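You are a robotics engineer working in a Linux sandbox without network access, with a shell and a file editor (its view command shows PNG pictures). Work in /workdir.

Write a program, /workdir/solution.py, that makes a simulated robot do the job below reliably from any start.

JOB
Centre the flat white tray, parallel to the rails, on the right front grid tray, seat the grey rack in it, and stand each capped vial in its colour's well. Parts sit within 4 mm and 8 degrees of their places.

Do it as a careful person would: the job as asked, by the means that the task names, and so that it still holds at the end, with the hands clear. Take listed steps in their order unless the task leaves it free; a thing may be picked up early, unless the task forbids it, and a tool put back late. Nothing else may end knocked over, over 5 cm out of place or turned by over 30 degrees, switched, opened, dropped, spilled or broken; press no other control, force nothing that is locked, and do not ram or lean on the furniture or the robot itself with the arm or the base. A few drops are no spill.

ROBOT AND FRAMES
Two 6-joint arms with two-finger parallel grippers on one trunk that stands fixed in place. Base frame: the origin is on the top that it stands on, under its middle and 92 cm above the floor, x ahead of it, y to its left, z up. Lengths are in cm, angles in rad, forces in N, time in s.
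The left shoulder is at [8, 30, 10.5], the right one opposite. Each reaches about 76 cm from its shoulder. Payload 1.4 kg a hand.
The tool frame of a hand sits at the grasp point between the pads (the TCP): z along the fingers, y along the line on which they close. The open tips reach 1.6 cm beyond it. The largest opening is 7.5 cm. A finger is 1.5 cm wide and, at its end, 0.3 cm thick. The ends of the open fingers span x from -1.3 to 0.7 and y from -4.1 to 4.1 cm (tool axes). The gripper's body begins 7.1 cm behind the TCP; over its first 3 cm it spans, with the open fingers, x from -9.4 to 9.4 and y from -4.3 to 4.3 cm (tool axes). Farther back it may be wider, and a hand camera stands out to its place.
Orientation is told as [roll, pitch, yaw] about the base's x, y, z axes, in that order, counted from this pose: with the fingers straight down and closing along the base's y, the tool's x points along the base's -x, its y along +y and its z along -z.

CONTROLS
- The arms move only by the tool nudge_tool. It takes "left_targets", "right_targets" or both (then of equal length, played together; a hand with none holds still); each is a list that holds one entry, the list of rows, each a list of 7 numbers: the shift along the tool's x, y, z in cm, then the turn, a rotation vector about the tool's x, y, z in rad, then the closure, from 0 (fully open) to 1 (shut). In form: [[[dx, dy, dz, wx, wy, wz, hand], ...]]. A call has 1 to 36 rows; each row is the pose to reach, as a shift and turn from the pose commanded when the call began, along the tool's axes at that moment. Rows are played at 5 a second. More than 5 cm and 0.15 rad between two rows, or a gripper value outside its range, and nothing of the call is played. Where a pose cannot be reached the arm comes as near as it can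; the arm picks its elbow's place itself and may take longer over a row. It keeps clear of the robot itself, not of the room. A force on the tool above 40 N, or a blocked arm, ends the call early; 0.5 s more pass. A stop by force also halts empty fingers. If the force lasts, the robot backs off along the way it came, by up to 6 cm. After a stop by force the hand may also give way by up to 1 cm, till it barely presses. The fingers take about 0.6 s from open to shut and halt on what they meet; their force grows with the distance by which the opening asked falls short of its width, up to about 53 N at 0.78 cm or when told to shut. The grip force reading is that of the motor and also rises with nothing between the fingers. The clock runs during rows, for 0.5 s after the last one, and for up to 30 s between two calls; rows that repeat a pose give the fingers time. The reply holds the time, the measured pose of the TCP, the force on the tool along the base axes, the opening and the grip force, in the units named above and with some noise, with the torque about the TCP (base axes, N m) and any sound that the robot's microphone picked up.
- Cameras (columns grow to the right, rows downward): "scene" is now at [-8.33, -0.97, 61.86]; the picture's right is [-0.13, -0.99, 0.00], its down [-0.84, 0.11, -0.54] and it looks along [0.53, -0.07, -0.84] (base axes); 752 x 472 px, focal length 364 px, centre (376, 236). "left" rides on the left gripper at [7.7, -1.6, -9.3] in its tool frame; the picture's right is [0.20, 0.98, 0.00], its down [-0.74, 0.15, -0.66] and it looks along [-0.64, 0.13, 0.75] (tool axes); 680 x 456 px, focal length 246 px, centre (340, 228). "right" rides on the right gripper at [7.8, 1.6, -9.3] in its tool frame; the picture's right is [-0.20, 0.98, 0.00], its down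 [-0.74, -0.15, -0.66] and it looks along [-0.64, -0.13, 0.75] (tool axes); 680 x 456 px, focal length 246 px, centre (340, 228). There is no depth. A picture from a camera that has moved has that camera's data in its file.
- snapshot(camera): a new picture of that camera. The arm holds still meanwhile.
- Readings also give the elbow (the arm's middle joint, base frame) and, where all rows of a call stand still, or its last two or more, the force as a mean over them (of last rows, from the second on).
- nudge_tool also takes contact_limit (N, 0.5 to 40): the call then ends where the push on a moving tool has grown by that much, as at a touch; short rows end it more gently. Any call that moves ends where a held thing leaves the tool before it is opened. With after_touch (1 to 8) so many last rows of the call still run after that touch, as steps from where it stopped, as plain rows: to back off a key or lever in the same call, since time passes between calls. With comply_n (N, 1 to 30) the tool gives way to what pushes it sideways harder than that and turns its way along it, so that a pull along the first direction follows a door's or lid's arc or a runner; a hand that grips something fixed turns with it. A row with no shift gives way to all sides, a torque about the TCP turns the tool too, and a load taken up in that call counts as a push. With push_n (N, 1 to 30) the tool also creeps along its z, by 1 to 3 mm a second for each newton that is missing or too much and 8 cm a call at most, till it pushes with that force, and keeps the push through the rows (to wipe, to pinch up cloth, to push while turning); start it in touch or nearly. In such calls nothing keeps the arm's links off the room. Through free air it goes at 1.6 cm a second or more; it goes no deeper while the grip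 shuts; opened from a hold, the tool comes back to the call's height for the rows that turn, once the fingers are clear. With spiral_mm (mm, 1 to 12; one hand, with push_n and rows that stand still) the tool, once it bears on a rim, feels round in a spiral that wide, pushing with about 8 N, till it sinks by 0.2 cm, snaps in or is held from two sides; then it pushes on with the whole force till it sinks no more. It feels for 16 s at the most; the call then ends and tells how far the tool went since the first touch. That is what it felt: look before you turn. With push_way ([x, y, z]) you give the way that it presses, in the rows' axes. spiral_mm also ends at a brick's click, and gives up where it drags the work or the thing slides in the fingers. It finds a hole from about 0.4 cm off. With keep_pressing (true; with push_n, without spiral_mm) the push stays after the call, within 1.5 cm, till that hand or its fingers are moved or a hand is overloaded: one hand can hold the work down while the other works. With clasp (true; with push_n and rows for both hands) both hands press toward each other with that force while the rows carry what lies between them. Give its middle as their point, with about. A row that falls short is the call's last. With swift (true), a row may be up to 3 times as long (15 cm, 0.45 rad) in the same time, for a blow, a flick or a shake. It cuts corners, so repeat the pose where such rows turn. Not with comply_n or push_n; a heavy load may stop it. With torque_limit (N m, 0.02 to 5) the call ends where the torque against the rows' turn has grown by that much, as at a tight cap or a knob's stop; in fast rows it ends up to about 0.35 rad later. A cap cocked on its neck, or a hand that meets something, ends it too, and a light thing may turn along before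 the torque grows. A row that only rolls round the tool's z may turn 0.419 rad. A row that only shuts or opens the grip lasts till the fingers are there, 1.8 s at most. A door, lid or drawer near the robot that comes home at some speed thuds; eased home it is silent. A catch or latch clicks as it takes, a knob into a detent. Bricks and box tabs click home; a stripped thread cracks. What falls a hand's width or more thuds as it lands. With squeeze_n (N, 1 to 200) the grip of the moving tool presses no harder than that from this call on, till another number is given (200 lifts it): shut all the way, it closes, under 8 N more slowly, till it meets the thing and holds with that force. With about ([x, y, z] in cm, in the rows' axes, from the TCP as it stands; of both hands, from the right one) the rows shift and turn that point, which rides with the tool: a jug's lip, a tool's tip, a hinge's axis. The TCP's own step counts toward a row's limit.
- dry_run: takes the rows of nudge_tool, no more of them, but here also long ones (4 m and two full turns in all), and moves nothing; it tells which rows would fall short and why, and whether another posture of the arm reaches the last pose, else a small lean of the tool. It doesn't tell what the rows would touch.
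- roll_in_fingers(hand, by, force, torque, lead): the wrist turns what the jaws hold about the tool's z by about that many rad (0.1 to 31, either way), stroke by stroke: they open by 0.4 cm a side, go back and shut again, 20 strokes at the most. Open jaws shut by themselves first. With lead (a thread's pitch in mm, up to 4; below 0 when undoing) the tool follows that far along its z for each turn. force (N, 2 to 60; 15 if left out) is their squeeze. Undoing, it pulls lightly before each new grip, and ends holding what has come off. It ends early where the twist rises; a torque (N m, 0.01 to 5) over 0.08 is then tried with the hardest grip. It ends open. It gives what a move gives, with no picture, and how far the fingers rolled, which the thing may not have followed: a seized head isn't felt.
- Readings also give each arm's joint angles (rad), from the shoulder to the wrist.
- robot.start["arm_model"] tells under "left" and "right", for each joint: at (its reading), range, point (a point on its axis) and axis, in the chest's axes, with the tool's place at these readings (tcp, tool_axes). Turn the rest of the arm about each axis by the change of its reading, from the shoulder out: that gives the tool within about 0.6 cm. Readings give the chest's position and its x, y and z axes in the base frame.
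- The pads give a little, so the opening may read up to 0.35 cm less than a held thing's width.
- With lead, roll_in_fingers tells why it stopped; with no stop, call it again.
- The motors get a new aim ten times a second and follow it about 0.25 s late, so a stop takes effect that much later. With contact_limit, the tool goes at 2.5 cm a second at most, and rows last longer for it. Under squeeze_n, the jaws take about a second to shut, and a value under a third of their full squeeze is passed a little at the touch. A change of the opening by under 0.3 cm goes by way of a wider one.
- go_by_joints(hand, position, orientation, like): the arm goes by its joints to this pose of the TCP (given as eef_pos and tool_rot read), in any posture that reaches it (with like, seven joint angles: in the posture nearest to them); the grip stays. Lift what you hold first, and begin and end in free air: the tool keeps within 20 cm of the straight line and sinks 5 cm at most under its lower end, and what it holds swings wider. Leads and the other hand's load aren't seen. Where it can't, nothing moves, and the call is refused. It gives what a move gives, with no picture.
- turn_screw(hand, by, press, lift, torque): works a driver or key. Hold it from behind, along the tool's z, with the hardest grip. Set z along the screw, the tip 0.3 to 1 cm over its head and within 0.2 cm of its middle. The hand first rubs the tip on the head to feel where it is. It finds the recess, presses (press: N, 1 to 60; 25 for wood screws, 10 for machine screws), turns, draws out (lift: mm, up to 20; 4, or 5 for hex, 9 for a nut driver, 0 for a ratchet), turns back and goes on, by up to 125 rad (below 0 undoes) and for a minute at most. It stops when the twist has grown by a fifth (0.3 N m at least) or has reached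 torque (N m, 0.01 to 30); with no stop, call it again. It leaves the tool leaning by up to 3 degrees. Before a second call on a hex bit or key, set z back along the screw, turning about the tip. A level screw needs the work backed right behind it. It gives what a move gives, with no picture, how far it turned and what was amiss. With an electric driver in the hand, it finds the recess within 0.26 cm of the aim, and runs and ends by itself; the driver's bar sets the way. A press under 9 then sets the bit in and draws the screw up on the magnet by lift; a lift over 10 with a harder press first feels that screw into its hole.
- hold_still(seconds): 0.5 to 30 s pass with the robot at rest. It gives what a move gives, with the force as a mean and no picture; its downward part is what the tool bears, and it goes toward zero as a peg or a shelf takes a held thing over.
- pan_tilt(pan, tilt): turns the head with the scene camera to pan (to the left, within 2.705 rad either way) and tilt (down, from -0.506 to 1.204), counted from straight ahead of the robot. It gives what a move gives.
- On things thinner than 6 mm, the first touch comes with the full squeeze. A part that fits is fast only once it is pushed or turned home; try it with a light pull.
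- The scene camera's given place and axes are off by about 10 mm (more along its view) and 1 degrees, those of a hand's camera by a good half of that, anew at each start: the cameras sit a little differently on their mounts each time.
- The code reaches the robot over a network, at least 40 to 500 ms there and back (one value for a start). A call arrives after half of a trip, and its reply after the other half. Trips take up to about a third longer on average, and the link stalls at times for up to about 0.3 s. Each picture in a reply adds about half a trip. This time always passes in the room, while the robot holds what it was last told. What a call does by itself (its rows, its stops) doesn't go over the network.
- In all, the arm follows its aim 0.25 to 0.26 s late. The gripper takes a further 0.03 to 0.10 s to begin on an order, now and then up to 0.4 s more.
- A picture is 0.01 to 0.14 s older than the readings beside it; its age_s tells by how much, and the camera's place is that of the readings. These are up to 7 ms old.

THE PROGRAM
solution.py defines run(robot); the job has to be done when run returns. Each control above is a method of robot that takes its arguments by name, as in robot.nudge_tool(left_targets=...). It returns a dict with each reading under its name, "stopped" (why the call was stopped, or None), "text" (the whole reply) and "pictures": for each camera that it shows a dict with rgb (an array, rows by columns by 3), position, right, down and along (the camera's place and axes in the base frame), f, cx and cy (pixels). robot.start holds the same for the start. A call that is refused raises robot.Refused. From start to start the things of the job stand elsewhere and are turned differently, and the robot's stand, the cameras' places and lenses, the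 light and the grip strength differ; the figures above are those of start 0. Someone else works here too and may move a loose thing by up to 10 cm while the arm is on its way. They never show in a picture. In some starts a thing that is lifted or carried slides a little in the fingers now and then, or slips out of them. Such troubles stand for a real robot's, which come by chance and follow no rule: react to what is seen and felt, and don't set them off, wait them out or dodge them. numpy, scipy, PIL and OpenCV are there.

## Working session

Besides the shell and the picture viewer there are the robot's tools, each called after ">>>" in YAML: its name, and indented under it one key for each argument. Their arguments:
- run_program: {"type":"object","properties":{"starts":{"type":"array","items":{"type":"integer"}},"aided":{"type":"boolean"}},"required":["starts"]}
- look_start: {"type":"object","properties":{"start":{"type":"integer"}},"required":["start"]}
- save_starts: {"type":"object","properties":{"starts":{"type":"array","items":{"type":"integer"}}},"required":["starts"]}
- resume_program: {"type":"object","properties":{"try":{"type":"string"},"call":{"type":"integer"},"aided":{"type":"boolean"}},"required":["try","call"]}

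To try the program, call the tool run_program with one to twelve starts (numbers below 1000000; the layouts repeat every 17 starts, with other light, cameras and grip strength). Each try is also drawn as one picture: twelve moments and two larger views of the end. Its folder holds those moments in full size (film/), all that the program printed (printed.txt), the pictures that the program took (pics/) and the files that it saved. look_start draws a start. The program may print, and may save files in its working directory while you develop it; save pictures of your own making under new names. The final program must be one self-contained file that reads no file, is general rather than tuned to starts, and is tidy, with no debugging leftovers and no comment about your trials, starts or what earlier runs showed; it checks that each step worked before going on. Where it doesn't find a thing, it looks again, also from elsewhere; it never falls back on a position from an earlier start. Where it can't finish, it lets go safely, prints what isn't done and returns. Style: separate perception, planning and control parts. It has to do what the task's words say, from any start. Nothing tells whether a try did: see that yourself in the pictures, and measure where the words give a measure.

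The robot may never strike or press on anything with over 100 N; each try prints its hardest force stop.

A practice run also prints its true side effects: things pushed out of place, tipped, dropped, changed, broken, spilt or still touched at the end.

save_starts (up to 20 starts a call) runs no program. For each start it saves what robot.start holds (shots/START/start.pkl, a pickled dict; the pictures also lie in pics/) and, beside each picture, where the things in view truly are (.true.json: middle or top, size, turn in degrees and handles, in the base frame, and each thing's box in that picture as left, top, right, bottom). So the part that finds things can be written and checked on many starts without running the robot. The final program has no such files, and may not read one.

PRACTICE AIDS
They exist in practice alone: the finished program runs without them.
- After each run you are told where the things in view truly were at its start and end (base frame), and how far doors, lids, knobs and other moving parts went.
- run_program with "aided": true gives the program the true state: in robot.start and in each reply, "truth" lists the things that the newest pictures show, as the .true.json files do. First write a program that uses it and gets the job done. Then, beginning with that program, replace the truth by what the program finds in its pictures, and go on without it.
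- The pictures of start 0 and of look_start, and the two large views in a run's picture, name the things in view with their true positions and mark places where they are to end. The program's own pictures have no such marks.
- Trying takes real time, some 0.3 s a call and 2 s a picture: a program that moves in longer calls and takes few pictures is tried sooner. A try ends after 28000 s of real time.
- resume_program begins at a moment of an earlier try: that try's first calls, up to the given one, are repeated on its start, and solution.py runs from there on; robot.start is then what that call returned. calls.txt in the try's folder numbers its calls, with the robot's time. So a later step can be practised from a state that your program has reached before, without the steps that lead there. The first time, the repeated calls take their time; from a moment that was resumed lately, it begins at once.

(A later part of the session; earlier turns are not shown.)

```bash
cd /workdir/dev; ls; ls parts; wc -l parts/*; cat build.sh; cat parts/a_head.py parts/c_geom.py parts/d_view.py
```

```text
build.sh
exp1.py
exp2.py
fits_008.pkl
fixes.pkl
kin.py
mont.py
parts
rec.py
replay.py
sol.py
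t1.py
t10.py
t11.py
t12.py
t13.py
t14.py
t15.py
t16.py
t17.py
t18.py
t19.py
t2.py
t20.py
t21.py
t22.py
t3.py
t4.py
t5.py
t6.py
t7.py
t8.py
t9.py
util.py
v0.py
views3.pkl
a_head.py
c_geom.py
d_view.py
e_grid.py
f_things.py
g_world.py
h_model.py
i_plan.py
k_arm.py
m_job.py
   47 parts/a_head.py
  119 parts/c_geom.py
  165 parts/d_view.py
  105 parts/e_grid.py
  162 parts/f_things.py
  141 parts/g_world.py
   97 parts/h_model.py
  160 parts/i_plan.py
  124 parts/k_arm.py
  157 parts/m_job.py
 1277 total
#!/bin/bash
cd /workdir/dev; cat parts/*.py > sol.py
if [ "$1" = dev ]; then cat sol.py rec.py > ../solution.py; elif [ "$1" = final ]; then cp sol.py ../solution.py; fi
"""Set the white tray on the right front grid tray, seat the rack in it and stand the vials in their wells.

Lengths are in cm and angles in rad. Poses are 4 x 4 matrices in the station frame, unless named otherwise. That frame
lies at bench level under the middle of the right front grid tray, with y along the rails and z up. A thing's own
frame lies in the middle of its foot, with y along its length.

The parts of this file: shapes and geometry, perception, planning, control, and the job's steps.
"""
import functools
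import itertools
from collections import namedtuple

import cv2
import numpy as np
from scipy.optimize import linear_sum_assignment
from scipy.spatial.transform import Rotation

# ======================================================================================================
# Shapes and geometry
# ======================================================================================================

UP = np.array([0.0, 0.0, 1.0])
FINGERS_DOWN = np.diag([-1.0, 1.0, -1.0])
FULL_OPENING = 7.5
GRIPPER_CENTRE, WRIST_POINT = (-4.4, 0, -9), (-4.4, 0, -16.5)

GRID_TOP = 2.8
GRID_HALF = np.array([11.6, 11.0])
GRID_HOLE_RADIUS = 1.43
GRID_PITCH = np.array([3.645, 3.245, 0])
GRID_HOLES = np.array([GRID_PITCH * (i - 2, j - 2.5, 0) + GRID_TOP * UP for i in range(5) for j in range(6)])

TRAY_HALF, TRAY_INNER_HALF, TRAY_POCKET_HALF = (4.7, 16.1), (3.7, 15.1), (2.65, 14.05)
TRAY_TOP, TRAY_LEDGE, TRAY_FLOOR = 1.8, 1.1, 0.4

RACK_HALF, RACK_TOP = (2.35, 13.7), 2.4
RING_RADII = (1.44, 2.05)
WELL_DEPTH = 2.0
HUES = {"red": 1, "orange": 27, "yellow": 52, "green": 135, "blue": 222, "purple": 265}
WELLS = {colour: np.array([0, 4.5 * (2.5 - i), RACK_TOP]) for i, colour in enumerate(HUES)}

VIAL_RADIUS, VIAL_TOP = 1.25, 5.25
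CAP_RADIUS, CAP_MIDDLE, CAP_THICKNESS = 1.14, 5.1, 0.22

# An upright box, grown sideways by a radius.
Solid = namedtuple("Solid", "pose half top radius")


class Trouble(Exception):
    """A step did not go as planned."""


def turn(vector):
    return cv2.Rodrigues(np.array(vector, float))[0]


def turn_vector(matrix):
    return Rotation.from_matrix(matrix[:3, :3]).as_rotvec()


def true_axes(rows):
    """The rotation nearest to three rounded axes."""
    return Rotation.from_matrix(np.transpose(rows)).as_matrix()


def pose(position=(0, 0, 0), axes=np.eye(3)):
    matrix = np.eye(4)
    matrix[:3, :3], matrix[:3, 3] = axes, position
    return matrix


def flat_pose(x, y, z, yaw):
    return pose((x, y, z), turn(yaw * UP))


def inverse(frame):
    return pose(-frame[:3, :3].T @ frame[:3, 3], frame[:3, :3].T)


def apply(frame, points):
    return np.asarray(points, float) @ frame[:3, :3].T + frame[:3, 3]


def moved(frame, change):
    """The frame shifted by change[:3] and turned about its own origin by change[3:], along the outer axes."""
    return pose(frame[:3, 3] + change[:3], turn(change[3:]) @ frame[:3, :3])


def offset(change):
    return pose(change[:3], turn(change[3:]))


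def change_between(start, end):
    return np.r_[end[:3, 3] - start[:3, 3], turn_vector(end[:3, :3] @ start[:3, :3].T)]


def gap(start, end, lever=8.0):
    """How far two poses lie apart; their turn counts as seen at the end of a lever."""
    change = change_between(start, end)
    return max(length(change[:3]), lever * length(change[3:]))


def raised(frame, height):
    return pose(frame[:3, 3] + height * UP, frame[:3, :3])


def at_height(frame, height):
    return raised(frame, height - frame[2, 3])


def yaw_of(frame):
    return np.arctan2(-frame[0, 1], frame[1, 1])


def lean_of(frame):
    return np.arccos(np.clip(frame[2, 2], -1, 1))


def wrapped(angle, period=2 * np.pi):
    return (angle + period / 2) % period - period / 2


def length(vectors):
    return np.linalg.norm(vectors, axis=-1)


def unit(vectors):
    return vectors / (length(vectors)[..., None] + 1e-12)


def compass(count):
    angles = (np.arange(count) + 0.5) * 2 * np.pi / count
    return np.c_[np.cos(angles), np.sin(angles), np.zeros(count)]


def solve(residuals, start, spread, rounds=3, robust=2.0):
    """Robust least squares of residuals given in units of their noise, with a prior of zero +- spread on the
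    unknowns. Returns the unknowns and the information that the residuals alone give on them."""
    x = np.array(start, float)
    prior = np.diag(1 / np.square(spread))
    for _ in range(rounds):
        r = residuals(x)
        slopes = np.stack([(residuals(x + step) - r) / 1e-5 for step in 1e-5 * np.eye(len(x))], 1)
        weighted = slopes.T / (1 + (r / robust) ** 2)
        information = weighted @ slopes
        x -= np.linalg.solve(information + prior, weighted @ r + prior @ x)
    return x, information


def box(half, top):
    return np.array(list(itertools.product((-half[0], half[0]), (-half[1], half[1]), (0, top))), float)


def vial_hull():
    return np.concatenate([VIAL_RADIUS * compass(10) + height * UP for height in (0, VIAL_TOP)])


def gripper_hulls(opening):
    """Corners of the convex pieces of the fingers and the gripper's body, in the tool frame."""
    sections = [(1.6, -0.7, 0.72, 0.23), (-1.3, -2.7, 0.87, 0.64), (-5.4, -5.6, 1.07, 2.15), (-7.1, -9.4, 1.15, 2.2)]
    rings = [[(x, opening / 2 + y, z) for x in (far, near) for y in (0, thickness)]
             for z, far, near, thickness in sections]
    fingers = [np.array(a + b) * (1, side, 1) for a, b in zip(rings, rings[1:]) for side in (-1, 1)]
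    return fingers + [np.array(list(itertools.product((-9.4, 1.1), (-5.5, 5.5), (-6.7, -11))))]


# ======================================================================================================
# Perception
# ======================================================================================================

def sample(image, pixels):
    """Interpolated values of an image at a two-dimensional array of pixels."""
    pixels = np.clip(pixels, -9999, 9999).astype(np.float32)
    return cv2.remap(image, pixels[..., 0], pixels[..., 1], cv2.INTER_LINEAR, borderMode=cv2.BORDER_REPLICATE)


def peaks(score, size, least):
    """Rows and columns of the local maxima of a score, best first."""
    found = np.argwhere((score >= cv2.dilate(score, np.ones((size, size)))) & (score > least))
    return found[np.argsort(-score[tuple(found.T)])]


class View:
    """A picture and the pose of its camera."""

    def __init__(self, picture):
        self.rgb = cv2.GaussianBlur(np.asarray(picture["rgb"], np.float32), (0, 0), 0.6)
        self.grey = self.rgb.mean(2)
        lit = (self.grey > 70) & (self.rgb.max(2) < 245)
        if lit.any():
            self.rgb /= np.median(self.rgb[lit] / self.grey[lit, None], 0)
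        self.hsv = cv2.cvtColor(self.rgb, cv2.COLOR_RGB2HSV)
        self.covered = np.zeros(self.grey.shape, np.uint8)
        self.camera = pose(picture["position"], true_axes([picture["right"], picture["down"], picture["along"]]))
        self.focal = picture["f"]
        self.centre = np.array([picture["cx"], picture["cy"]]) - 0.5

    @property
    def eye(self):
        return self.camera[:3, 3]

    def tint(self, colour):
        """How far each pixel departs from grey toward this colour."""
        return self.rgb @ np.cos(np.radians(HUES[colour] - np.array([0, 120, 240]))).astype(np.float32)

    def vivid(self):
        return (self.hsv[..., 1] > 0.27) & (self.hsv[..., 1] * self.hsv[..., 2] > 28)

    def coloured(self, colour):
        slack = 15 if HUES[colour] < 90 else 21
        return self.vivid() & (abs(wrapped(self.hsv[..., 0] - HUES[colour], 360)) < slack)

    def project(self, points):
        local = apply(inverse(self.camera), points)
        return local[..., :2] / np.maximum(local[..., 2:], 0.05) * self.focal + self.centre

    def rays(self, pixels):
        slopes = (np.asarray(pixels, float) - self.centre) / self.focal
        return unit(np.concatenate([slopes, np.ones_like(slopes[..., :1])], -1) @ self.camera[:3, :3].T)

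    def on_level(self, pixels, height, frame=np.eye(4)):
        """Where the rays through these pixels meet the plane z = height of a frame, in that frame."""
        eye, rays = apply(inverse(frame), self.eye), self.rays(pixels) @ frame[:3, :3]
        return eye + rays * (height - eye[2]) / np.minimum(rays[..., 2:], -0.01)

    def shows(self, pixels, margin=4):
        """Which pixels lie in the picture, clear of the gripper."""
        size = np.array(self.grey.shape[::-1])
        inside = ((pixels >= margin) & (pixels < size - margin)).all(-1)
        at = np.clip(pixels + 0.5, 0, size - 1).astype(int)
        return inside & (self.covered[at[..., 1], at[..., 0]] == 0)

    def behind(self, pixels, bodies):
        """Which pixels fall on one of the convex bodies, each given by its corners."""
        mask = np.zeros_like(self.covered)
        for corners in bodies:
            self.paint(mask, corners)
        at = np.clip(pixels + 0.5, 0, np.array(mask.shape[::-1]) - 1).astype(int)
        return mask[at[..., 1], at[..., 0]] > 0

    def paint(self, mask, corners, border=3):
        corners = corners[(corners - self.eye) @ self.camera[:3, 2] > 0.5]
        if len(corners) > 2:
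            hull = cv2.convexHull(self.project(corners).round().astype(np.int32))
            cv2.fillConvexPoly(mask, hull, 1)
            cv2.polylines(mask, [hull], True, 1, 2 * border)

    def from_above(self, image, frame, half, cell):
        """An image of this view laid on the xy plane of a frame, where it is valid, and the points of its cells."""
        x, y = np.meshgrid(np.arange(-half[0], half[0], cell), np.arange(-half[1], half[1], cell), indexing="ij")
        points = apply(frame, np.stack([x, y, np.zeros_like(x)], -1))
        pixels = self.project(points)
        return sample(image.astype(np.float32), pixels), self.shows(pixels, 0), points


def outline(points, along, brighter):
    """Samples of an edge. Each is three points: on the edge, a little along it, a little to its brighter side."""
    return np.stack(np.broadcast_arrays(points, points + 0.02 * along, points + 0.02 * brighter), -2).reshape(-1, 3, 3)


def circles(centres, radius, count, outward=1):
    ways = compass(count)
    return outline(np.reshape(centres, (-1, 1, 3)) + radius * ways, np.cross(UP, ways), outward * ways)


def edge_profiles(image, pixels, reach):
    """Cuts across a projected outline: its normals, the offsets along them, and the image's values there."""
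    along = unit(pixels[:, 1] - pixels[:, 0])
    normals = np.c_[along[:, 1], -along[:, 0]]
    normals *= np.where(((pixels[:, 2] - pixels[:, 0]) * normals).sum(1) < 0, -1, 1)[:, None]
    offsets = np.arange(-reach - 1.5, reach + 1.6, 0.5)
    return normals, offsets, sample(image, pixels[:, :1] + normals[:, None] * offsets[:, None])


def steepest_rise(offsets, profiles):
    """For each profile the offset and height of its clearest rise, favouring those near the middle."""
    rise = profiles[:, 4:] - profiles[:, :-4]
    before, here, after, offsets = rise[:, :-2], rise[:, 1:-1], rise[:, 2:], offsets[3:-3]
    heights = np.where((here >= before) & (here > after), here, 0)
    best = np.arange(len(here)), (heights * (1 - 0.5 * (offsets / offsets[-1]) ** 2)).argmax(1)
    bend = np.minimum(before[best] + after[best] - 2 * here[best], -1e-6)
    return offsets[best[1]] + np.clip(0.25 * (before[best] - after[best]) / bend, -0.25, 0.25), heights[best]


Edges = namedtuple("Edges", "points pixels normals sought")
Fit = namedtuple("Fit", "pose information agreeing share")


def find_edges(view, image, model, frame, reach, least, bodies=()):
    """Match a model's outline at this pose to rises in an image within reach pixels, except behind the bodies."""
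    pixels = view.project(apply(frame, model))
    usable = view.shows(pixels[:, 0]) & ~view.behind(pixels[:, 0], bodies)
    if not usable.any():
        return Edges(np.zeros((0, 3)), np.zeros((0, 2)), np.zeros((0, 2)), 0)
    model, pixels = model[usable], pixels[usable]
    normals, offsets, profiles = edge_profiles(image, pixels, reach)
    shifts, heights = steepest_rise(offsets, profiles)
    found = heights > least
    return Edges(model[found, 0], (pixels[:, 0] + normals * shifts[:, None])[found], normals[found], len(model))


def joined(groups):
    points, pixels, normals, sought = zip(*groups)
    return Edges(np.concatenate(points), np.concatenate(pixels), np.concatenate(normals), sum(sought))


def misses(view, edges, frame):
    """By how many pixels the model at this pose misses its edges."""
    return ((view.project(apply(frame, edges.points)) - edges.pixels) * edges.normals).sum(1)


def fit_pose(view, edges_at, believed, spread, reaches):
    """Refine a pose, known within spread along its own axes, on the edges that edges_at(pose, reach) finds."""
    change = np.zeros(6)
    for reach in reaches:
        edges = edges_at(believed @ offset(change), reach)
        change, information = solve(lambda x: misses(view, edges, believed @ offset(x)), change, spread,
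                                    robust=0.3 * reach)
    agreeing = int((abs(misses(view, edges, believed @ offset(change))) < 0.9).sum())
    return Fit(believed @ offset(change), information, agreeing, agreeing / max(edges.sought, 1))


def resting(shift, yaw):
    """The spread of the pose of a thing that rests on a level support."""
    return np.array([shift, shift, 0.1, 0.006, 0.006, yaw])


def loose(shift, angle):
    return np.repeat([shift, angle], 3)
```

```bash
cd /workdir/dev; cat parts/e_grid.py parts/f_things.py
```

```text
# --- Grid trays ---------------------------------------------------------------------------------------

def grid_template(cell):
    """How a grid tray looks from above."""
    x, y = np.meshgrid(*[np.arange(-(half // cell), half // cell + 1) * cell for half in GRID_HALF], indexing="ij")
    to_hole = length(np.stack([x, y], -1)[:, :, None] - GRID_HOLES[:, :2]).min(-1)
    notches = (abs(x) > 9.9) & (abs(y) < 2.8) | (abs(y) > 10.1) & (abs(x) < 3.3)
    return cv2.GaussianBlur(((to_hole > GRID_HOLE_RADIUS) & ~notches).astype(np.float32), (0, 0), 0.3 / cell)


def find_grids(view, cell=0.2):
    """Rough poses of the empty grid trays, in the robot's frame: the right front one first, or none at all."""
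    template = grid_template(cell)

    def search(yaw):
        image, _, points = view.from_above(view.grey, flat_pose(55, 0, GRID_TOP, yaw), (42, 75), cell)
        score = cv2.matchTemplate(image, template, cv2.TM_CCOEFF_NORMED)
        return [(score[tuple(at)], flat_pose(*points[tuple(at + np.array(template.shape) // 2)][:2], 0, yaw))
                for at in peaks(score, int(36 / cell), 0.4)]

    def merit(yaw):
        return sum(score for score, _ in search(yaw)[:2])

    yaw = max(np.radians(np.arange(-30, 31, 3)), key=merit)
    yaw = max(yaw + np.radians(np.arange(-2, 2.1, 0.5)), key=merit)
    grids = [grid for _, grid in search(yaw)]
    places = np.reshape([turn(-yaw * UP) @ grid[:3, 3] for grid in grids], (-1, 3))
    front = [i for i, place in enumerate(places) if place[0] < places[:, 0].min() + GRID_HALF[0]]
    if len(front) < 2:
        return []
    distances = length(places - places[min(front, key=lambda i: places[i, 1])])
    return [grids[i] for i in np.argsort(distances) if distances[i] < 40]


def hole_marks(view, cell=0.15):
    """Pixels of what looks like the middle of a grid tray's hole, nearest to the camera first."""
    image, valid, points = view.from_above(view.grey, pose(GRID_TOP * UP), (38, 38), cell)
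    x, y = np.mgrid[-12:13, -12:13] * cell
    disc = cv2.GaussianBlur((np.hypot(x, y) > GRID_HOLE_RADIUS).astype(np.float32), (0, 0), 1.2)
    score = np.pad(cv2.matchTemplate(image, disc, cv2.TM_CCOEFF_NORMED), 12)
    lightest, darkest = cv2.dilate(image, np.ones((21, 21))), cv2.erode(image, np.ones((21, 21)))
    score *= (cv2.erode(valid.astype(np.uint8), np.ones((11, 11))) > 0) & (lightest > 100) & (lightest - darkest > 25)
    marks = points[tuple(peaks(score, 15, 0.55).T)]
    marks = marks[np.argsort(length(marks - view.eye))]
    return view.project(marks[length(marks - view.eye) < 45])


def match_holes(view, grids, spread):
    """The pose of the station, within spread of where it is believed, that lays the most holes on marks."""
    holes = np.concatenate([apply(grid, GRID_HOLES) for grid in grids])
    marks = hole_marks(view)
    seen = view.on_level(marks, GRID_TOP)

    def distances(frame):
        return length(view.on_level(marks, GRID_TOP, frame)[:, None] - holes)

    def lattice_from(seed):
        change = np.r_[seed - holes[length(holes - seed).argmin()], 0, 0, 0]
        for radius, slack in ((5.5, 1.1), (11, 0.9), (60, 0.8), (60, 0.4)):
            apart = distances(offset(change))
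            used = (apart.min(1) < slack) & (length(seen - seed) < radius)
            matched = holes[apart.argmin(1)[used]]
            change, _ = solve(lambda x: (view.project(apply(offset(x), matched)) - marks[used]).ravel() / 2,
                              change, spread, 2)
        return offset(change)

    def merit(frame):
        near = holes[length(apply(frame, holes) - view.eye) < 42]
        edges = find_edges(view, view.grey, circles(near, GRID_HOLE_RADIUS, 12), frame, 2.5, 12)
        return len(edges.points) - 0.6 * edges.sought - 2 * np.square(change_between(np.eye(4), frame) / spread).sum()

    in_lattice = (abs(length(seen[:, None] - seen) - GRID_PITCH[:2].mean()) < 0.9).sum(1) > 2
    seeds = seen[in_lattice & (distances(np.eye(4)).min(1) < 3)][:18:3]
    lattice = max(map(lattice_from, seeds), key=lambda frame: (distances(frame) < 0.4).sum(), default=np.eye(4))
    return max((lattice @ pose(GRID_PITCH * (i, j, 0)) for i in range(-3, 4) for j in range(-3, 4)), key=merit)


def fit_grids(view, grids, believed, spread, play, bodies=()):
    """Fit the station's pose to the grid trays' holes, while each further grid tray may shift by about play.
    Returns the fit, or None where too few holes show, and the grid trays' poses in the station."""
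    spread = np.r_[spread, np.tile([play, play, play / 30], len(grids) - 1)]
    unknowns = np.zeros(len(spread))

    def layout(x):
        return grids[:1] + [grid @ flat_pose(dx, dy, 0, yaw) for grid, (dx, dy, yaw) in zip(grids[1:], x[6:].reshape(-1, 3))]

    def frames(x):
        return [moved(believed, x[:6]) @ grid for grid in layout(x)]

    def residuals(x):
        return np.concatenate([misses(view, edges, frame) for edges, frame in zip(groups, frames(x))])

    distances = [length(apply(frame, GRID_HOLES) - view.eye) for frame in frames(unknowns)]
    models = [circles(GRID_HOLES[far < max(1.6 * np.min(distances), 32)], GRID_HOLE_RADIUS, 16) for far in distances]
    for reach in (4.5, 3, 2, 1.5):
        groups = [find_edges(view, view.grey, model, frame, reach, 10, bodies)
                  for model, frame in zip(models, frames(unknowns))]
        unknowns, information = solve(residuals, unknowns, spread, robust=0.3 * reach)
    agreeing = int((abs(residuals(unknowns)) < 0.9).sum())
    others = information[6:, 6:] + np.diag(spread[6:] ** -2.0)
    information = information[:6, :6] - information[:6, 6:] @ np.linalg.solve(others, information[6:, :6])
    fit = Fit(moved(believed, unknowns[:6]), information, agreeing, agreeing / max(joined(groups).sought, 1))
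    return (fit, layout(unknowns)) if agreeing > 70 and fit.share > 0.45 else (None, grids)


# --- The hand's own fingers ---------------------------------------------------------------------------

def straight_edge(start, end, brighter, count):
    start, end = np.array(start, float), np.array(end, float)
    return outline(np.linspace(start, end, count + 2)[1:-1], unit(end - start), np.array(brighter, float))


def open_fingers_outline():
    y = FULL_OPENING / 2 + 0.03
    finger = np.concatenate([
        straight_edge((0.72, y + 0.23, 1.6), (0.87, y + 0.64, -1.31), (0, 1, 0), 10),
        straight_edge((0.87, y + 0.64, -1.31), (1.07, y + 2.155, -5.4), (0, 1, 0), 20),
        straight_edge((0.72, y, 1.6), (0.72, y + 0.23, 1.6), UP, 3),
        straight_edge((0.72, y, 1.6), (-0.6, y, 1.6), UP, 5),
        straight_edge((-1.776, y, 0), (-4.172, y, -3.5), (-1, 0, 1), 25)])
    return np.concatenate([finger, finger * (1, -1, 1)]) - 0.08 * UP


def find_mount(views, nominal):
    """A hand camera's true pose in the tool frame, from the open fingers' outline in several pictures, or None."""
    view, image, model = views[0], np.mean([view.grey for view in views], 0), open_fingers_outline()
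    tool = view.camera @ inverse(nominal)

    def contrast(shift):
        profiles = edge_profiles(image, view.project(apply(tool, model[::2] + shift)), 4)[2]
        return np.tanh((profiles[:, -1] - profiles[:, 0]) / 30).mean()

    shift = np.zeros(3)
    for step, count in ((0.3, 8), (0.1, 4)):
        shift = max(shift + step * np.array(list(itertools.product(range(-count, count + 1), repeat=3))), key=contrast)
    fit = fit_pose(view, lambda frame, reach: find_edges(view, image, model, frame, reach, 8),
                   tool @ pose(shift), loose(0.6, 0.012), (8, 5, 3, 2))
    return inverse(fit.pose) @ view.camera if fit.share > 0.6 else None


# --- White tray ---------------------------------------------------------------------------------------

def tray_outline(eye):
    """The tray's edges that show from this point of its frame: the rim's outside and the walls facing the eye."""
    steps = [(TRAY_HALF, 0.02, TRAY_TOP - 0.03, -1), (TRAY_INNER_HALF, 0, TRAY_TOP - 0.03, 1),
             (TRAY_INNER_HALF, 0, TRAY_LEDGE, -1), (TRAY_POCKET_HALF, 0, TRAY_LEDGE, 1),
             (TRAY_POCKET_HALF, 0, TRAY_FLOOR, -1)]
    lines = []
    for (half, inset, height, brighter), axis, sign in itertools.product(steps, (0, 1), (-1, 1)):
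        out, along = sign * np.eye(3)[axis], np.eye(3)[1 - axis] * (half[1 - axis] - 0.7)
        middle = out * (half[axis] - inset) + height * UP
        line = straight_edge(middle - along, middle + along, brighter * out, 14 if axis else 36)
        lines.append(line if half is TRAY_HALF else line[unit(eye - line[:, 0]) @ out < -0.25])
    return np.concatenate(lines)


def fit_tray(view, believed, spread, bodies=(), reaches=(8, 5, 3, 2)):
    def edges_at(frame, reach):
        return find_edges(view, view.grey, tray_outline(apply(inverse(frame), view.eye)), frame, reach, 7, bodies)

    return fit_pose(view, edges_at, believed, spread, reaches)


def tray_guesses(view, centre, half, yaws, cell=0.25):
    """Level poses around a point at which the picture shows a plain bright oblong of the tray's size, best first."""
    def mean_over(image, size, shift=(0, 0)):
        blurred = cv2.blur(image, (int(size[1] / cell) | 1, int(size[0] / cell) | 1))
        return np.roll(blurred, (-round(shift[0] / cell), -round(shift[1] / cell)), (0, 1))

    (a, b), guesses = TRAY_HALF, []
    for yaw in yaws:
        image, valid, points = view.from_above(view.grey, raised(flat_pose(*centre, yaw), TRAY_TOP),
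                                               (half + a, half + b), cell)
        valid = cv2.erode(valid.astype(np.float32), np.ones((5, 5)))
        across, along = [np.tanh((np.roll(image, -2, axis) - np.roll(image, 2, axis)) / 40) * valid for axis in (0, 1)]
        score = sum(-sign * (0.3 * mean_over(across, (0, 2 * b - 2), (sign * a, 0))
                             + 0.2 * mean_over(along, (2 * a - 2, 0), (0, sign * b))) for sign in (-1, 1))
        score -= mean_over((image < 110) * valid + abs(along), (2 * a - 1, 2 * b - 6))
        guesses += [(score[tuple(at)], flat_pose(*points[tuple(at)][:2], centre[2], yaw))
                    for at in peaks(score, 9, 0.1)[:2]]
    return [guess for _, guess in sorted(guesses, key=lambda entry: -entry[0])[:4]]


# --- Rack ---------------------------------------------------------------------------------------------

def fit_rack(view, believed, spread, bodies=(), reaches=(7, 4, 2.5, 2)):
    rings = [(view.tint(colour), np.r_[circles(well, RING_RADII[0], 24), circles(well, RING_RADII[1], 32, -1)])
             for colour, well in WELLS.items()]

    def edges_at(frame, reach):
        return joined(find_edges(view, tint, ring, frame, reach, 12, bodies) for tint, ring in rings)

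    return fit_pose(view, edges_at, believed, spread, reaches)


def rack_guesses(view, centre, half, cell=0.2):
    """The level pose around a point, if any, at which the picture shows the row of coloured rings."""
    radius = np.hypot(*np.mgrid[-12:13, -12:13]) * cell
    ring, hole = (radius > RING_RADII[0]) & (radius < RING_RADII[1]), radius < 0.9
    kernel = (ring / ring.sum() - 0.4 * hole / hole.sum()).astype(np.float32)
    responses = {}
    for colour in HUES:
        image, valid, points = view.from_above(view.coloured(colour), pose(centre + RACK_TOP * UP), (half + 14,) * 2, cell)
        responses[colour] = cv2.filter2D(image * valid, -1, kernel)
    yaws = np.radians(np.arange(-180, 180, 1.5))
    ways = np.c_[-np.sin(yaws), np.cos(yaws)]
    best, best_score = [], 1.2
    for colour, response in responses.items():
        for at in peaks(response, 11, 0.3)[:3]:
            middles = at - ways * WELLS[colour][1] / cell
            score = sum(sample(responses[other], (middles + ways * well[1] / cell)[None, :, ::-1])[0]
                        for other, well in WELLS.items())
            if score.max() > best_score:
                place = points[0, 0, :2] + cell * middles[score.argmax()]
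                best, best_score = [flat_pose(*place, centre[2], yaws[score.argmax()])], score.max()
    return best


# --- Vials --------------------------------------------------------------------------------------------

def cap_outline(eye):
    """The outline of a vial's cap as seen from this point of its frame."""
    ways = compass(40)
    toward = eye - CAP_MIDDLE * UP - CAP_RADIUS * ways
    heights = CAP_MIDDLE - CAP_THICKNESS / 2 * np.sign((toward * ways).sum(1) * toward[:, 2])
    return outline(CAP_RADIUS * ways + heights[:, None] * UP, np.cross(UP, ways), -ways)


def fit_vial(view, colour, believed, spread, bodies=(), reaches=(7, 4, 2.5, 2)):
    """Fit a vial by its cap; the spread is that of the cap's middle."""
    tint, to_cap = view.tint(colour), pose(CAP_MIDDLE * UP)

    def edges_at(cap, reach):
        model = cap_outline(apply(to_cap @ inverse(cap), view.eye)) - CAP_MIDDLE * UP
        return find_edges(view, tint, model, cap, reach, 12, bodies)

    fit = fit_pose(view, edges_at, believed @ to_cap, spread, reaches)
    return fit._replace(pose=fit.pose @ inverse(to_cap))


Patch = namedtuple("Patch", "pixel place area hue")


def patches(view, mask, height, bodies=()):
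    """The connected patches of a mask, with the place and the area that they would have at this height."""
    count, labels, stats, middles = cv2.connectedComponentsWithStats((mask & (view.covered == 0)).astype(np.uint8))
    found = []
    for label in np.flatnonzero((stats[:, 4] >= 8) & (np.arange(count) > 0) & ~view.behind(middles, bodies)):
        place, beside, below = view.on_level(middles[label] + [[0, 0], [1, 0], [0, 1]], height)
        hue = np.median(wrapped(view.hsv[..., 0][labels == label] - 150, 360)) + 150
        found.append(Patch(middles[label], place, stats[label, 4] * length(np.cross(beside - place, below - place)), hue))
    return found


def find_caps(view, bodies):
    """Poses of the vials on the bench by colour, from an overview. Large yellow plates mark the control panel,
    whose buttons look like caps."""
    on_bench = [patch for patch in patches(view, view.vivid(), CAP_MIDDLE, bodies)
                if -55 < patch.place[0] < -GRID_HALF[0] and abs(patch.place[1]) < 70]
    plates = [patch.place[1] for patch in on_bench if patch.area > 15 and patch.hue < 70 and patch.place[1] < -30]
    caps = [patch for patch in on_bench if 1.2 < patch.area < 10 and patch.place[1] > max(plates, default=-99) + 5]
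    off_hue = np.reshape([abs(cap.hue - hue) for cap in caps for hue in HUES.values()], (-1, len(HUES)))
    doubt = np.reshape([0.1 * abs(cap.place[1] - 10) + 2 * abs(cap.area - 5) for cap in caps], (-1, 1))
    pairs = zip(*linear_sum_assignment(np.where(off_hue < 20, off_hue + doubt, 100)))
    return {list(HUES)[j]: pose(caps[i].place - CAP_MIDDLE * UP) for i, j in pairs if off_hue[i, j] < 20}
```

```bash
cd /workdir/dev; cat parts/g_world.py parts/h_model.py
```

```text
# --- What is known of the station ---------------------------------------------------------------------

class Thing:
    """A part of the job: its shape, where it belongs on its support, and where it was last seen."""

    radius = 0.0
    least_share, least_agreeing = 0.5, 40

    def __init__(self, name, support, place):
        self.name, self.support, self.place = name, support, pose(place)
        self.pose = None
        self.placed = False

    def goal(self):
        return self.support.pose @ self.place if self.support else self.place

    def solid(self):
        return Solid(self.pose, self.half, self.top, self.radius)

    def corners(self):
        return box(self.half, self.top)

    def trusts(self, fit):
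        return fit.share >= self.least_share and fit.agreeing >= self.least_agreeing


class Tray(Thing):
    half, top = TRAY_HALF, TRAY_TOP
    least_share = 0.6

    def fit(self, *arguments):
        return fit_tray(*arguments)

    def guesses(self, view, centre, half, bodies):
        return tray_guesses(view, centre, half, np.radians(np.arange(-45, 46, 3)))


class Rack(Thing):
    half, top = RACK_HALF, RACK_TOP
    least_share = 0.45

    def fit(self, *arguments):
        return fit_rack(*arguments)

    def guesses(self, view, centre, half, bodies):
        return rack_guesses(view, centre, half)


class Vial(Thing):
    half, top, radius = (0, 0), VIAL_TOP, VIAL_RADIUS
    least_share, least_agreeing = 0.6, 14

    def __init__(self, colour, rack):
        super().__init__(f"{colour} vial", rack, WELLS[colour] - WELL_DEPTH * UP)
        self.colour = colour

    def corners(self):
        return vial_hull()

    def fit(self, view, *arguments):
        return fit_vial(view, self.colour, *arguments)

    def guesses(self, view, centre, half, bodies):
        caps = patches(view, view.coloured(self.colour), centre[2] + CAP_MIDDLE, bodies)
        return [pose(cap.place - CAP_MIDDLE * UP) for cap in caps
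                if 1.5 < cap.area < 10 and length(cap.place[:2] - centre[:2]) < half]


class Station:
    """The grid trays and the job's things."""

    def __init__(self):
        self.grids = []
        self.tray = Tray("white tray", None, GRID_TOP * UP)
        self.rack = Rack("grey rack", self.tray, TRAY_FLOOR * UP)
        self.vials = [Vial(colour, self.rack) for colour in HUES]
        self.things = [self.tray, self.rack] + self.vials

    def known(self, *left_out):
        return [thing for thing in self.things if thing.pose is not None and thing not in left_out]

    def hiding(self, thing):
        """The corners of the things that may hide parts of this one, or of the grid trays."""
        later = self.things[self.things.index(thing) + 1:] if thing else self.things
        return [apply(other.pose, other.corners()) for other in self.known() if other in later and thing not in self.vials]

    def found_in(self, view):
        """Find the grid trays in a view given in the robot's frame. Returns that frame's pose in the station as
        this camera has it, or None."""
        grids = find_grids(view)
        if not grids:
            return None
        rough = inverse(grids[0])
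        view.camera = rough @ view.camera
        fit, self.grids = fit_grids(view, [rough @ grid for grid in grids], np.eye(4), loose(2, 0.03), 0.6)
        return fit and inverse(fit.pose) @ rough

    def seen_pose(self, view, spread=loose(0.3, 0.01)):
        """The station's own pose as this view has it, or None."""
        fit, _ = fit_grids(view, self.grids, np.eye(4), spread, 0.03, self.hiding(None))
        return fit and fit.pose

    def track(self, view, thing, spread):
        """Refine a thing's pose, known within spread. Tells whether the view shows it there."""
        fit = thing.fit(view, thing.pose, spread, self.hiding(thing))
        if thing.trusts(fit):
            thing.pose = fit.pose
        return thing.trusts(fit)

    def locate(self, view, thing, centre, half):
        """Look for a thing that rests level around a point. Tells whether the view shows it."""
        rack = [apply(self.rack.pose, self.rack.corners())] if self.rack.pose is not None else []
        fits = [thing.fit(view, guess, resting(1, 0.05), self.hiding(thing))
                for guess in thing.guesses(view, np.array(centre, float), half, rack)]
        best = max(filter(thing.trusts, fits), key=lambda fit: fit.agreeing * fit.share, default=None)
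        if best:
            thing.pose = best.pose
        return best is not None

    def survey(self, view):
        """Look over the whole bench for the things whose place is not known."""
        for thing, centre, half in ((self.tray, (0, -20, 0), 25), (self.rack, (-25, 0, 0), 45)):
            if thing.pose is None:
                self.locate(view, thing, centre, half)
        if self.rack.pose is not None:
            caps = find_caps(view, [apply(thing.pose, thing.corners()) for thing in self.known()])
            for vial in self.vials:
                if vial.pose is None:
                    vial.pose = caps.get(vial.colour)

    def sighting(self, view, mount, spread):
        """The true pose of the tool that carries this view's camera, and its covariance; or None."""
        fit, self.grids = fit_grids(view, self.grids, match_holes(view, self.grids, spread), loose(1, 0.03), 0.05)
        if fit is None:
            return None
        tool = inverse(fit.pose) @ view.camera @ inverse(mount)
        to_tool = np.eye(6)
        to_tool[:3, 3:] = np.cross(tool[:3, 3], np.eye(3))
        return tool, to_tool @ np.linalg.inv(fit.information + 1e-3 * np.eye(6)) @ to_tool.T


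# ======================================================================================================
# Planning
# ======================================================================================================

class ArmModel:
    """An arm's kinematics: as its motors read it in the robot's frame, and as it truly lies in the station.

    The two differ by the errors: the base's pose, the joints' offsets, their sag under weight, the tool's pose.
    """

    ERROR_SPREAD = np.r_[1.5, 1.5, 0.7, 0.02, 0.02, 0.03, 0.03, 0.03, 0.04, 0.06, 0.06, 0.06,
                         loose(3e-4, 7e-4), loose(0.12, 0.007)]
    ERROR_LEFT = loose(0.07, 0.003)
    ELBOW_RANGE = (0.55, 2.7)

    def __init__(self, given, chest):
        self.used = length(np.array(given["axis"])) > 0.5
        self.home, ends, points, axes = (np.array(given[key])[self.used] for key in ("at", "range", "point", "axis"))
        self.points, self.axes = points + chest, unit(axes)
        self.home_tool = pose(np.add(given["tcp"], chest), true_axes(given["tool_axes"]))
        self.stops = ends[:, 0] + 0.01, ends[:, 1] - 0.01
        self.lowest, self.highest = ends[:, 0] + 0.035, ends[:, 1] - 0.035
        self.lowest[2], self.highest[2] = self.ELBOW_RANGE
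        self.lowest[4], self.highest[4] = self.lowest[4] + 0.4, self.highest[4] - 0.4
        self.robot = np.eye(4)
        self.errors = np.zeros(len(self.ERROR_SPREAD))

    def chain(self, joints):
        """The tool's pose as read, and a point on each joint's axis and that axis, all in the robot's frame."""
        frame, points, axes = np.eye(4), [], []
        for point, axis, angle in zip(self.points, self.axes, joints - self.home):
            points.append(apply(frame, point))
            axes.append(frame[:3, :3] @ axis)
            rotation = turn(angle * axis)
            frame = frame @ pose(point - rotation @ point, rotation)
        return frame @ self.home_tool, np.array(points), np.array(axes)

    def read(self, joints):
        return self.chain(joints)[0]

    def bends(self, joints, errors):
        """By how much each joint truly stands beyond its reading."""
        tool, points, axes = self.chain(joints)
        levers = (np.cross(UP, apply(tool, GRIPPER_CENTRE) - points) * axes).sum(1)
        return errors[6:12] + errors[12:18] * levers

    def tool(self, joints, errors=None):
        """The tool's true pose."""
        errors = self.errors if errors is None else errors
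        return self.robot @ offset(errors[:6]) @ self.read(joints + self.bends(joints, errors)) @ offset(errors[18:])

    def joints_reading(self, read, joints, lowest=-np.inf, highest=np.inf):
        """The joint angles near the given ones that come closest to this pose as read."""
        weights = loose(1.0, 6.0)
        for _ in range(14):
            tool, points, axes = self.chain(joints)
            slopes = np.c_[np.cross(axes, tool[:3, 3] - points), axes] * weights
            wanted = change_between(tool, read) * weights
            for _ in range(2):
                step = np.linalg.solve(slopes @ slopes.T + 0.01 * np.eye(6), slopes @ wanted)
                slopes[(joints <= lowest) & (step < 0) | (joints >= highest) & (step > 0)] = 0
            joints = np.clip(joints + step / max(1, abs(step).max() / 0.5), lowest, highest)
            if abs(step).max() < 2e-4:
                break
        return joints

    def nearest_joints(self, tool, near=None):
        """The joint angles within the limits that truly bring the tool closest to this pose."""
        read = inverse(self.robot @ offset(self.errors[:6])) @ tool @ inverse(offset(self.errors[18:]))
        if near is None:
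            x, y, _ = apply(read, WRIST_POINT) - self.points[0]
            near = self.home + self.axes[:, 2] * (np.arctan2(y, x), 0, 0, 0, 0, wrapped(yaw_of(read) - np.arctan2(y, x)))
        for _ in range(2):
            bends = self.bends(near, self.errors)
            near = self.joints_reading(read, near + bends, self.lowest + bends, self.highest + bends) - bends
        return near

    def joints_for(self, tool, near=None):
        """The joint angles that truly bring the tool to this pose, or None where it is out of reach."""
        joints = self.nearest_joints(tool, near)
        return joints if gap(self.tool(joints), tool) < 0.05 else None

    def learn(self, sightings):
        """Fit the errors to (joints, true tool pose, its covariance). Returns each one's miss in units of noise."""
        scales = [np.linalg.inv(np.linalg.cholesky(doubt + np.diag(self.ERROR_LEFT ** 2))) for _, _, doubt in sightings]

        def residuals(errors):
            return np.array([scale @ change_between(self.tool(joints, errors), tool)
                             for (joints, tool, _), scale in zip(sightings, scales)])

        trust = np.full((len(sightings), 1), 0.1)
        for scale in (30, 15, 8, 4, 3, 3):
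            self.errors, _ = solve(lambda x: (trust * residuals(x)).ravel(), self.errors, self.ERROR_SPREAD, 2, 4.0)
            trust = 1 / np.hypot(1, length(residuals(self.errors))[:, None] / scale)
        return length(residuals(self.errors))
```

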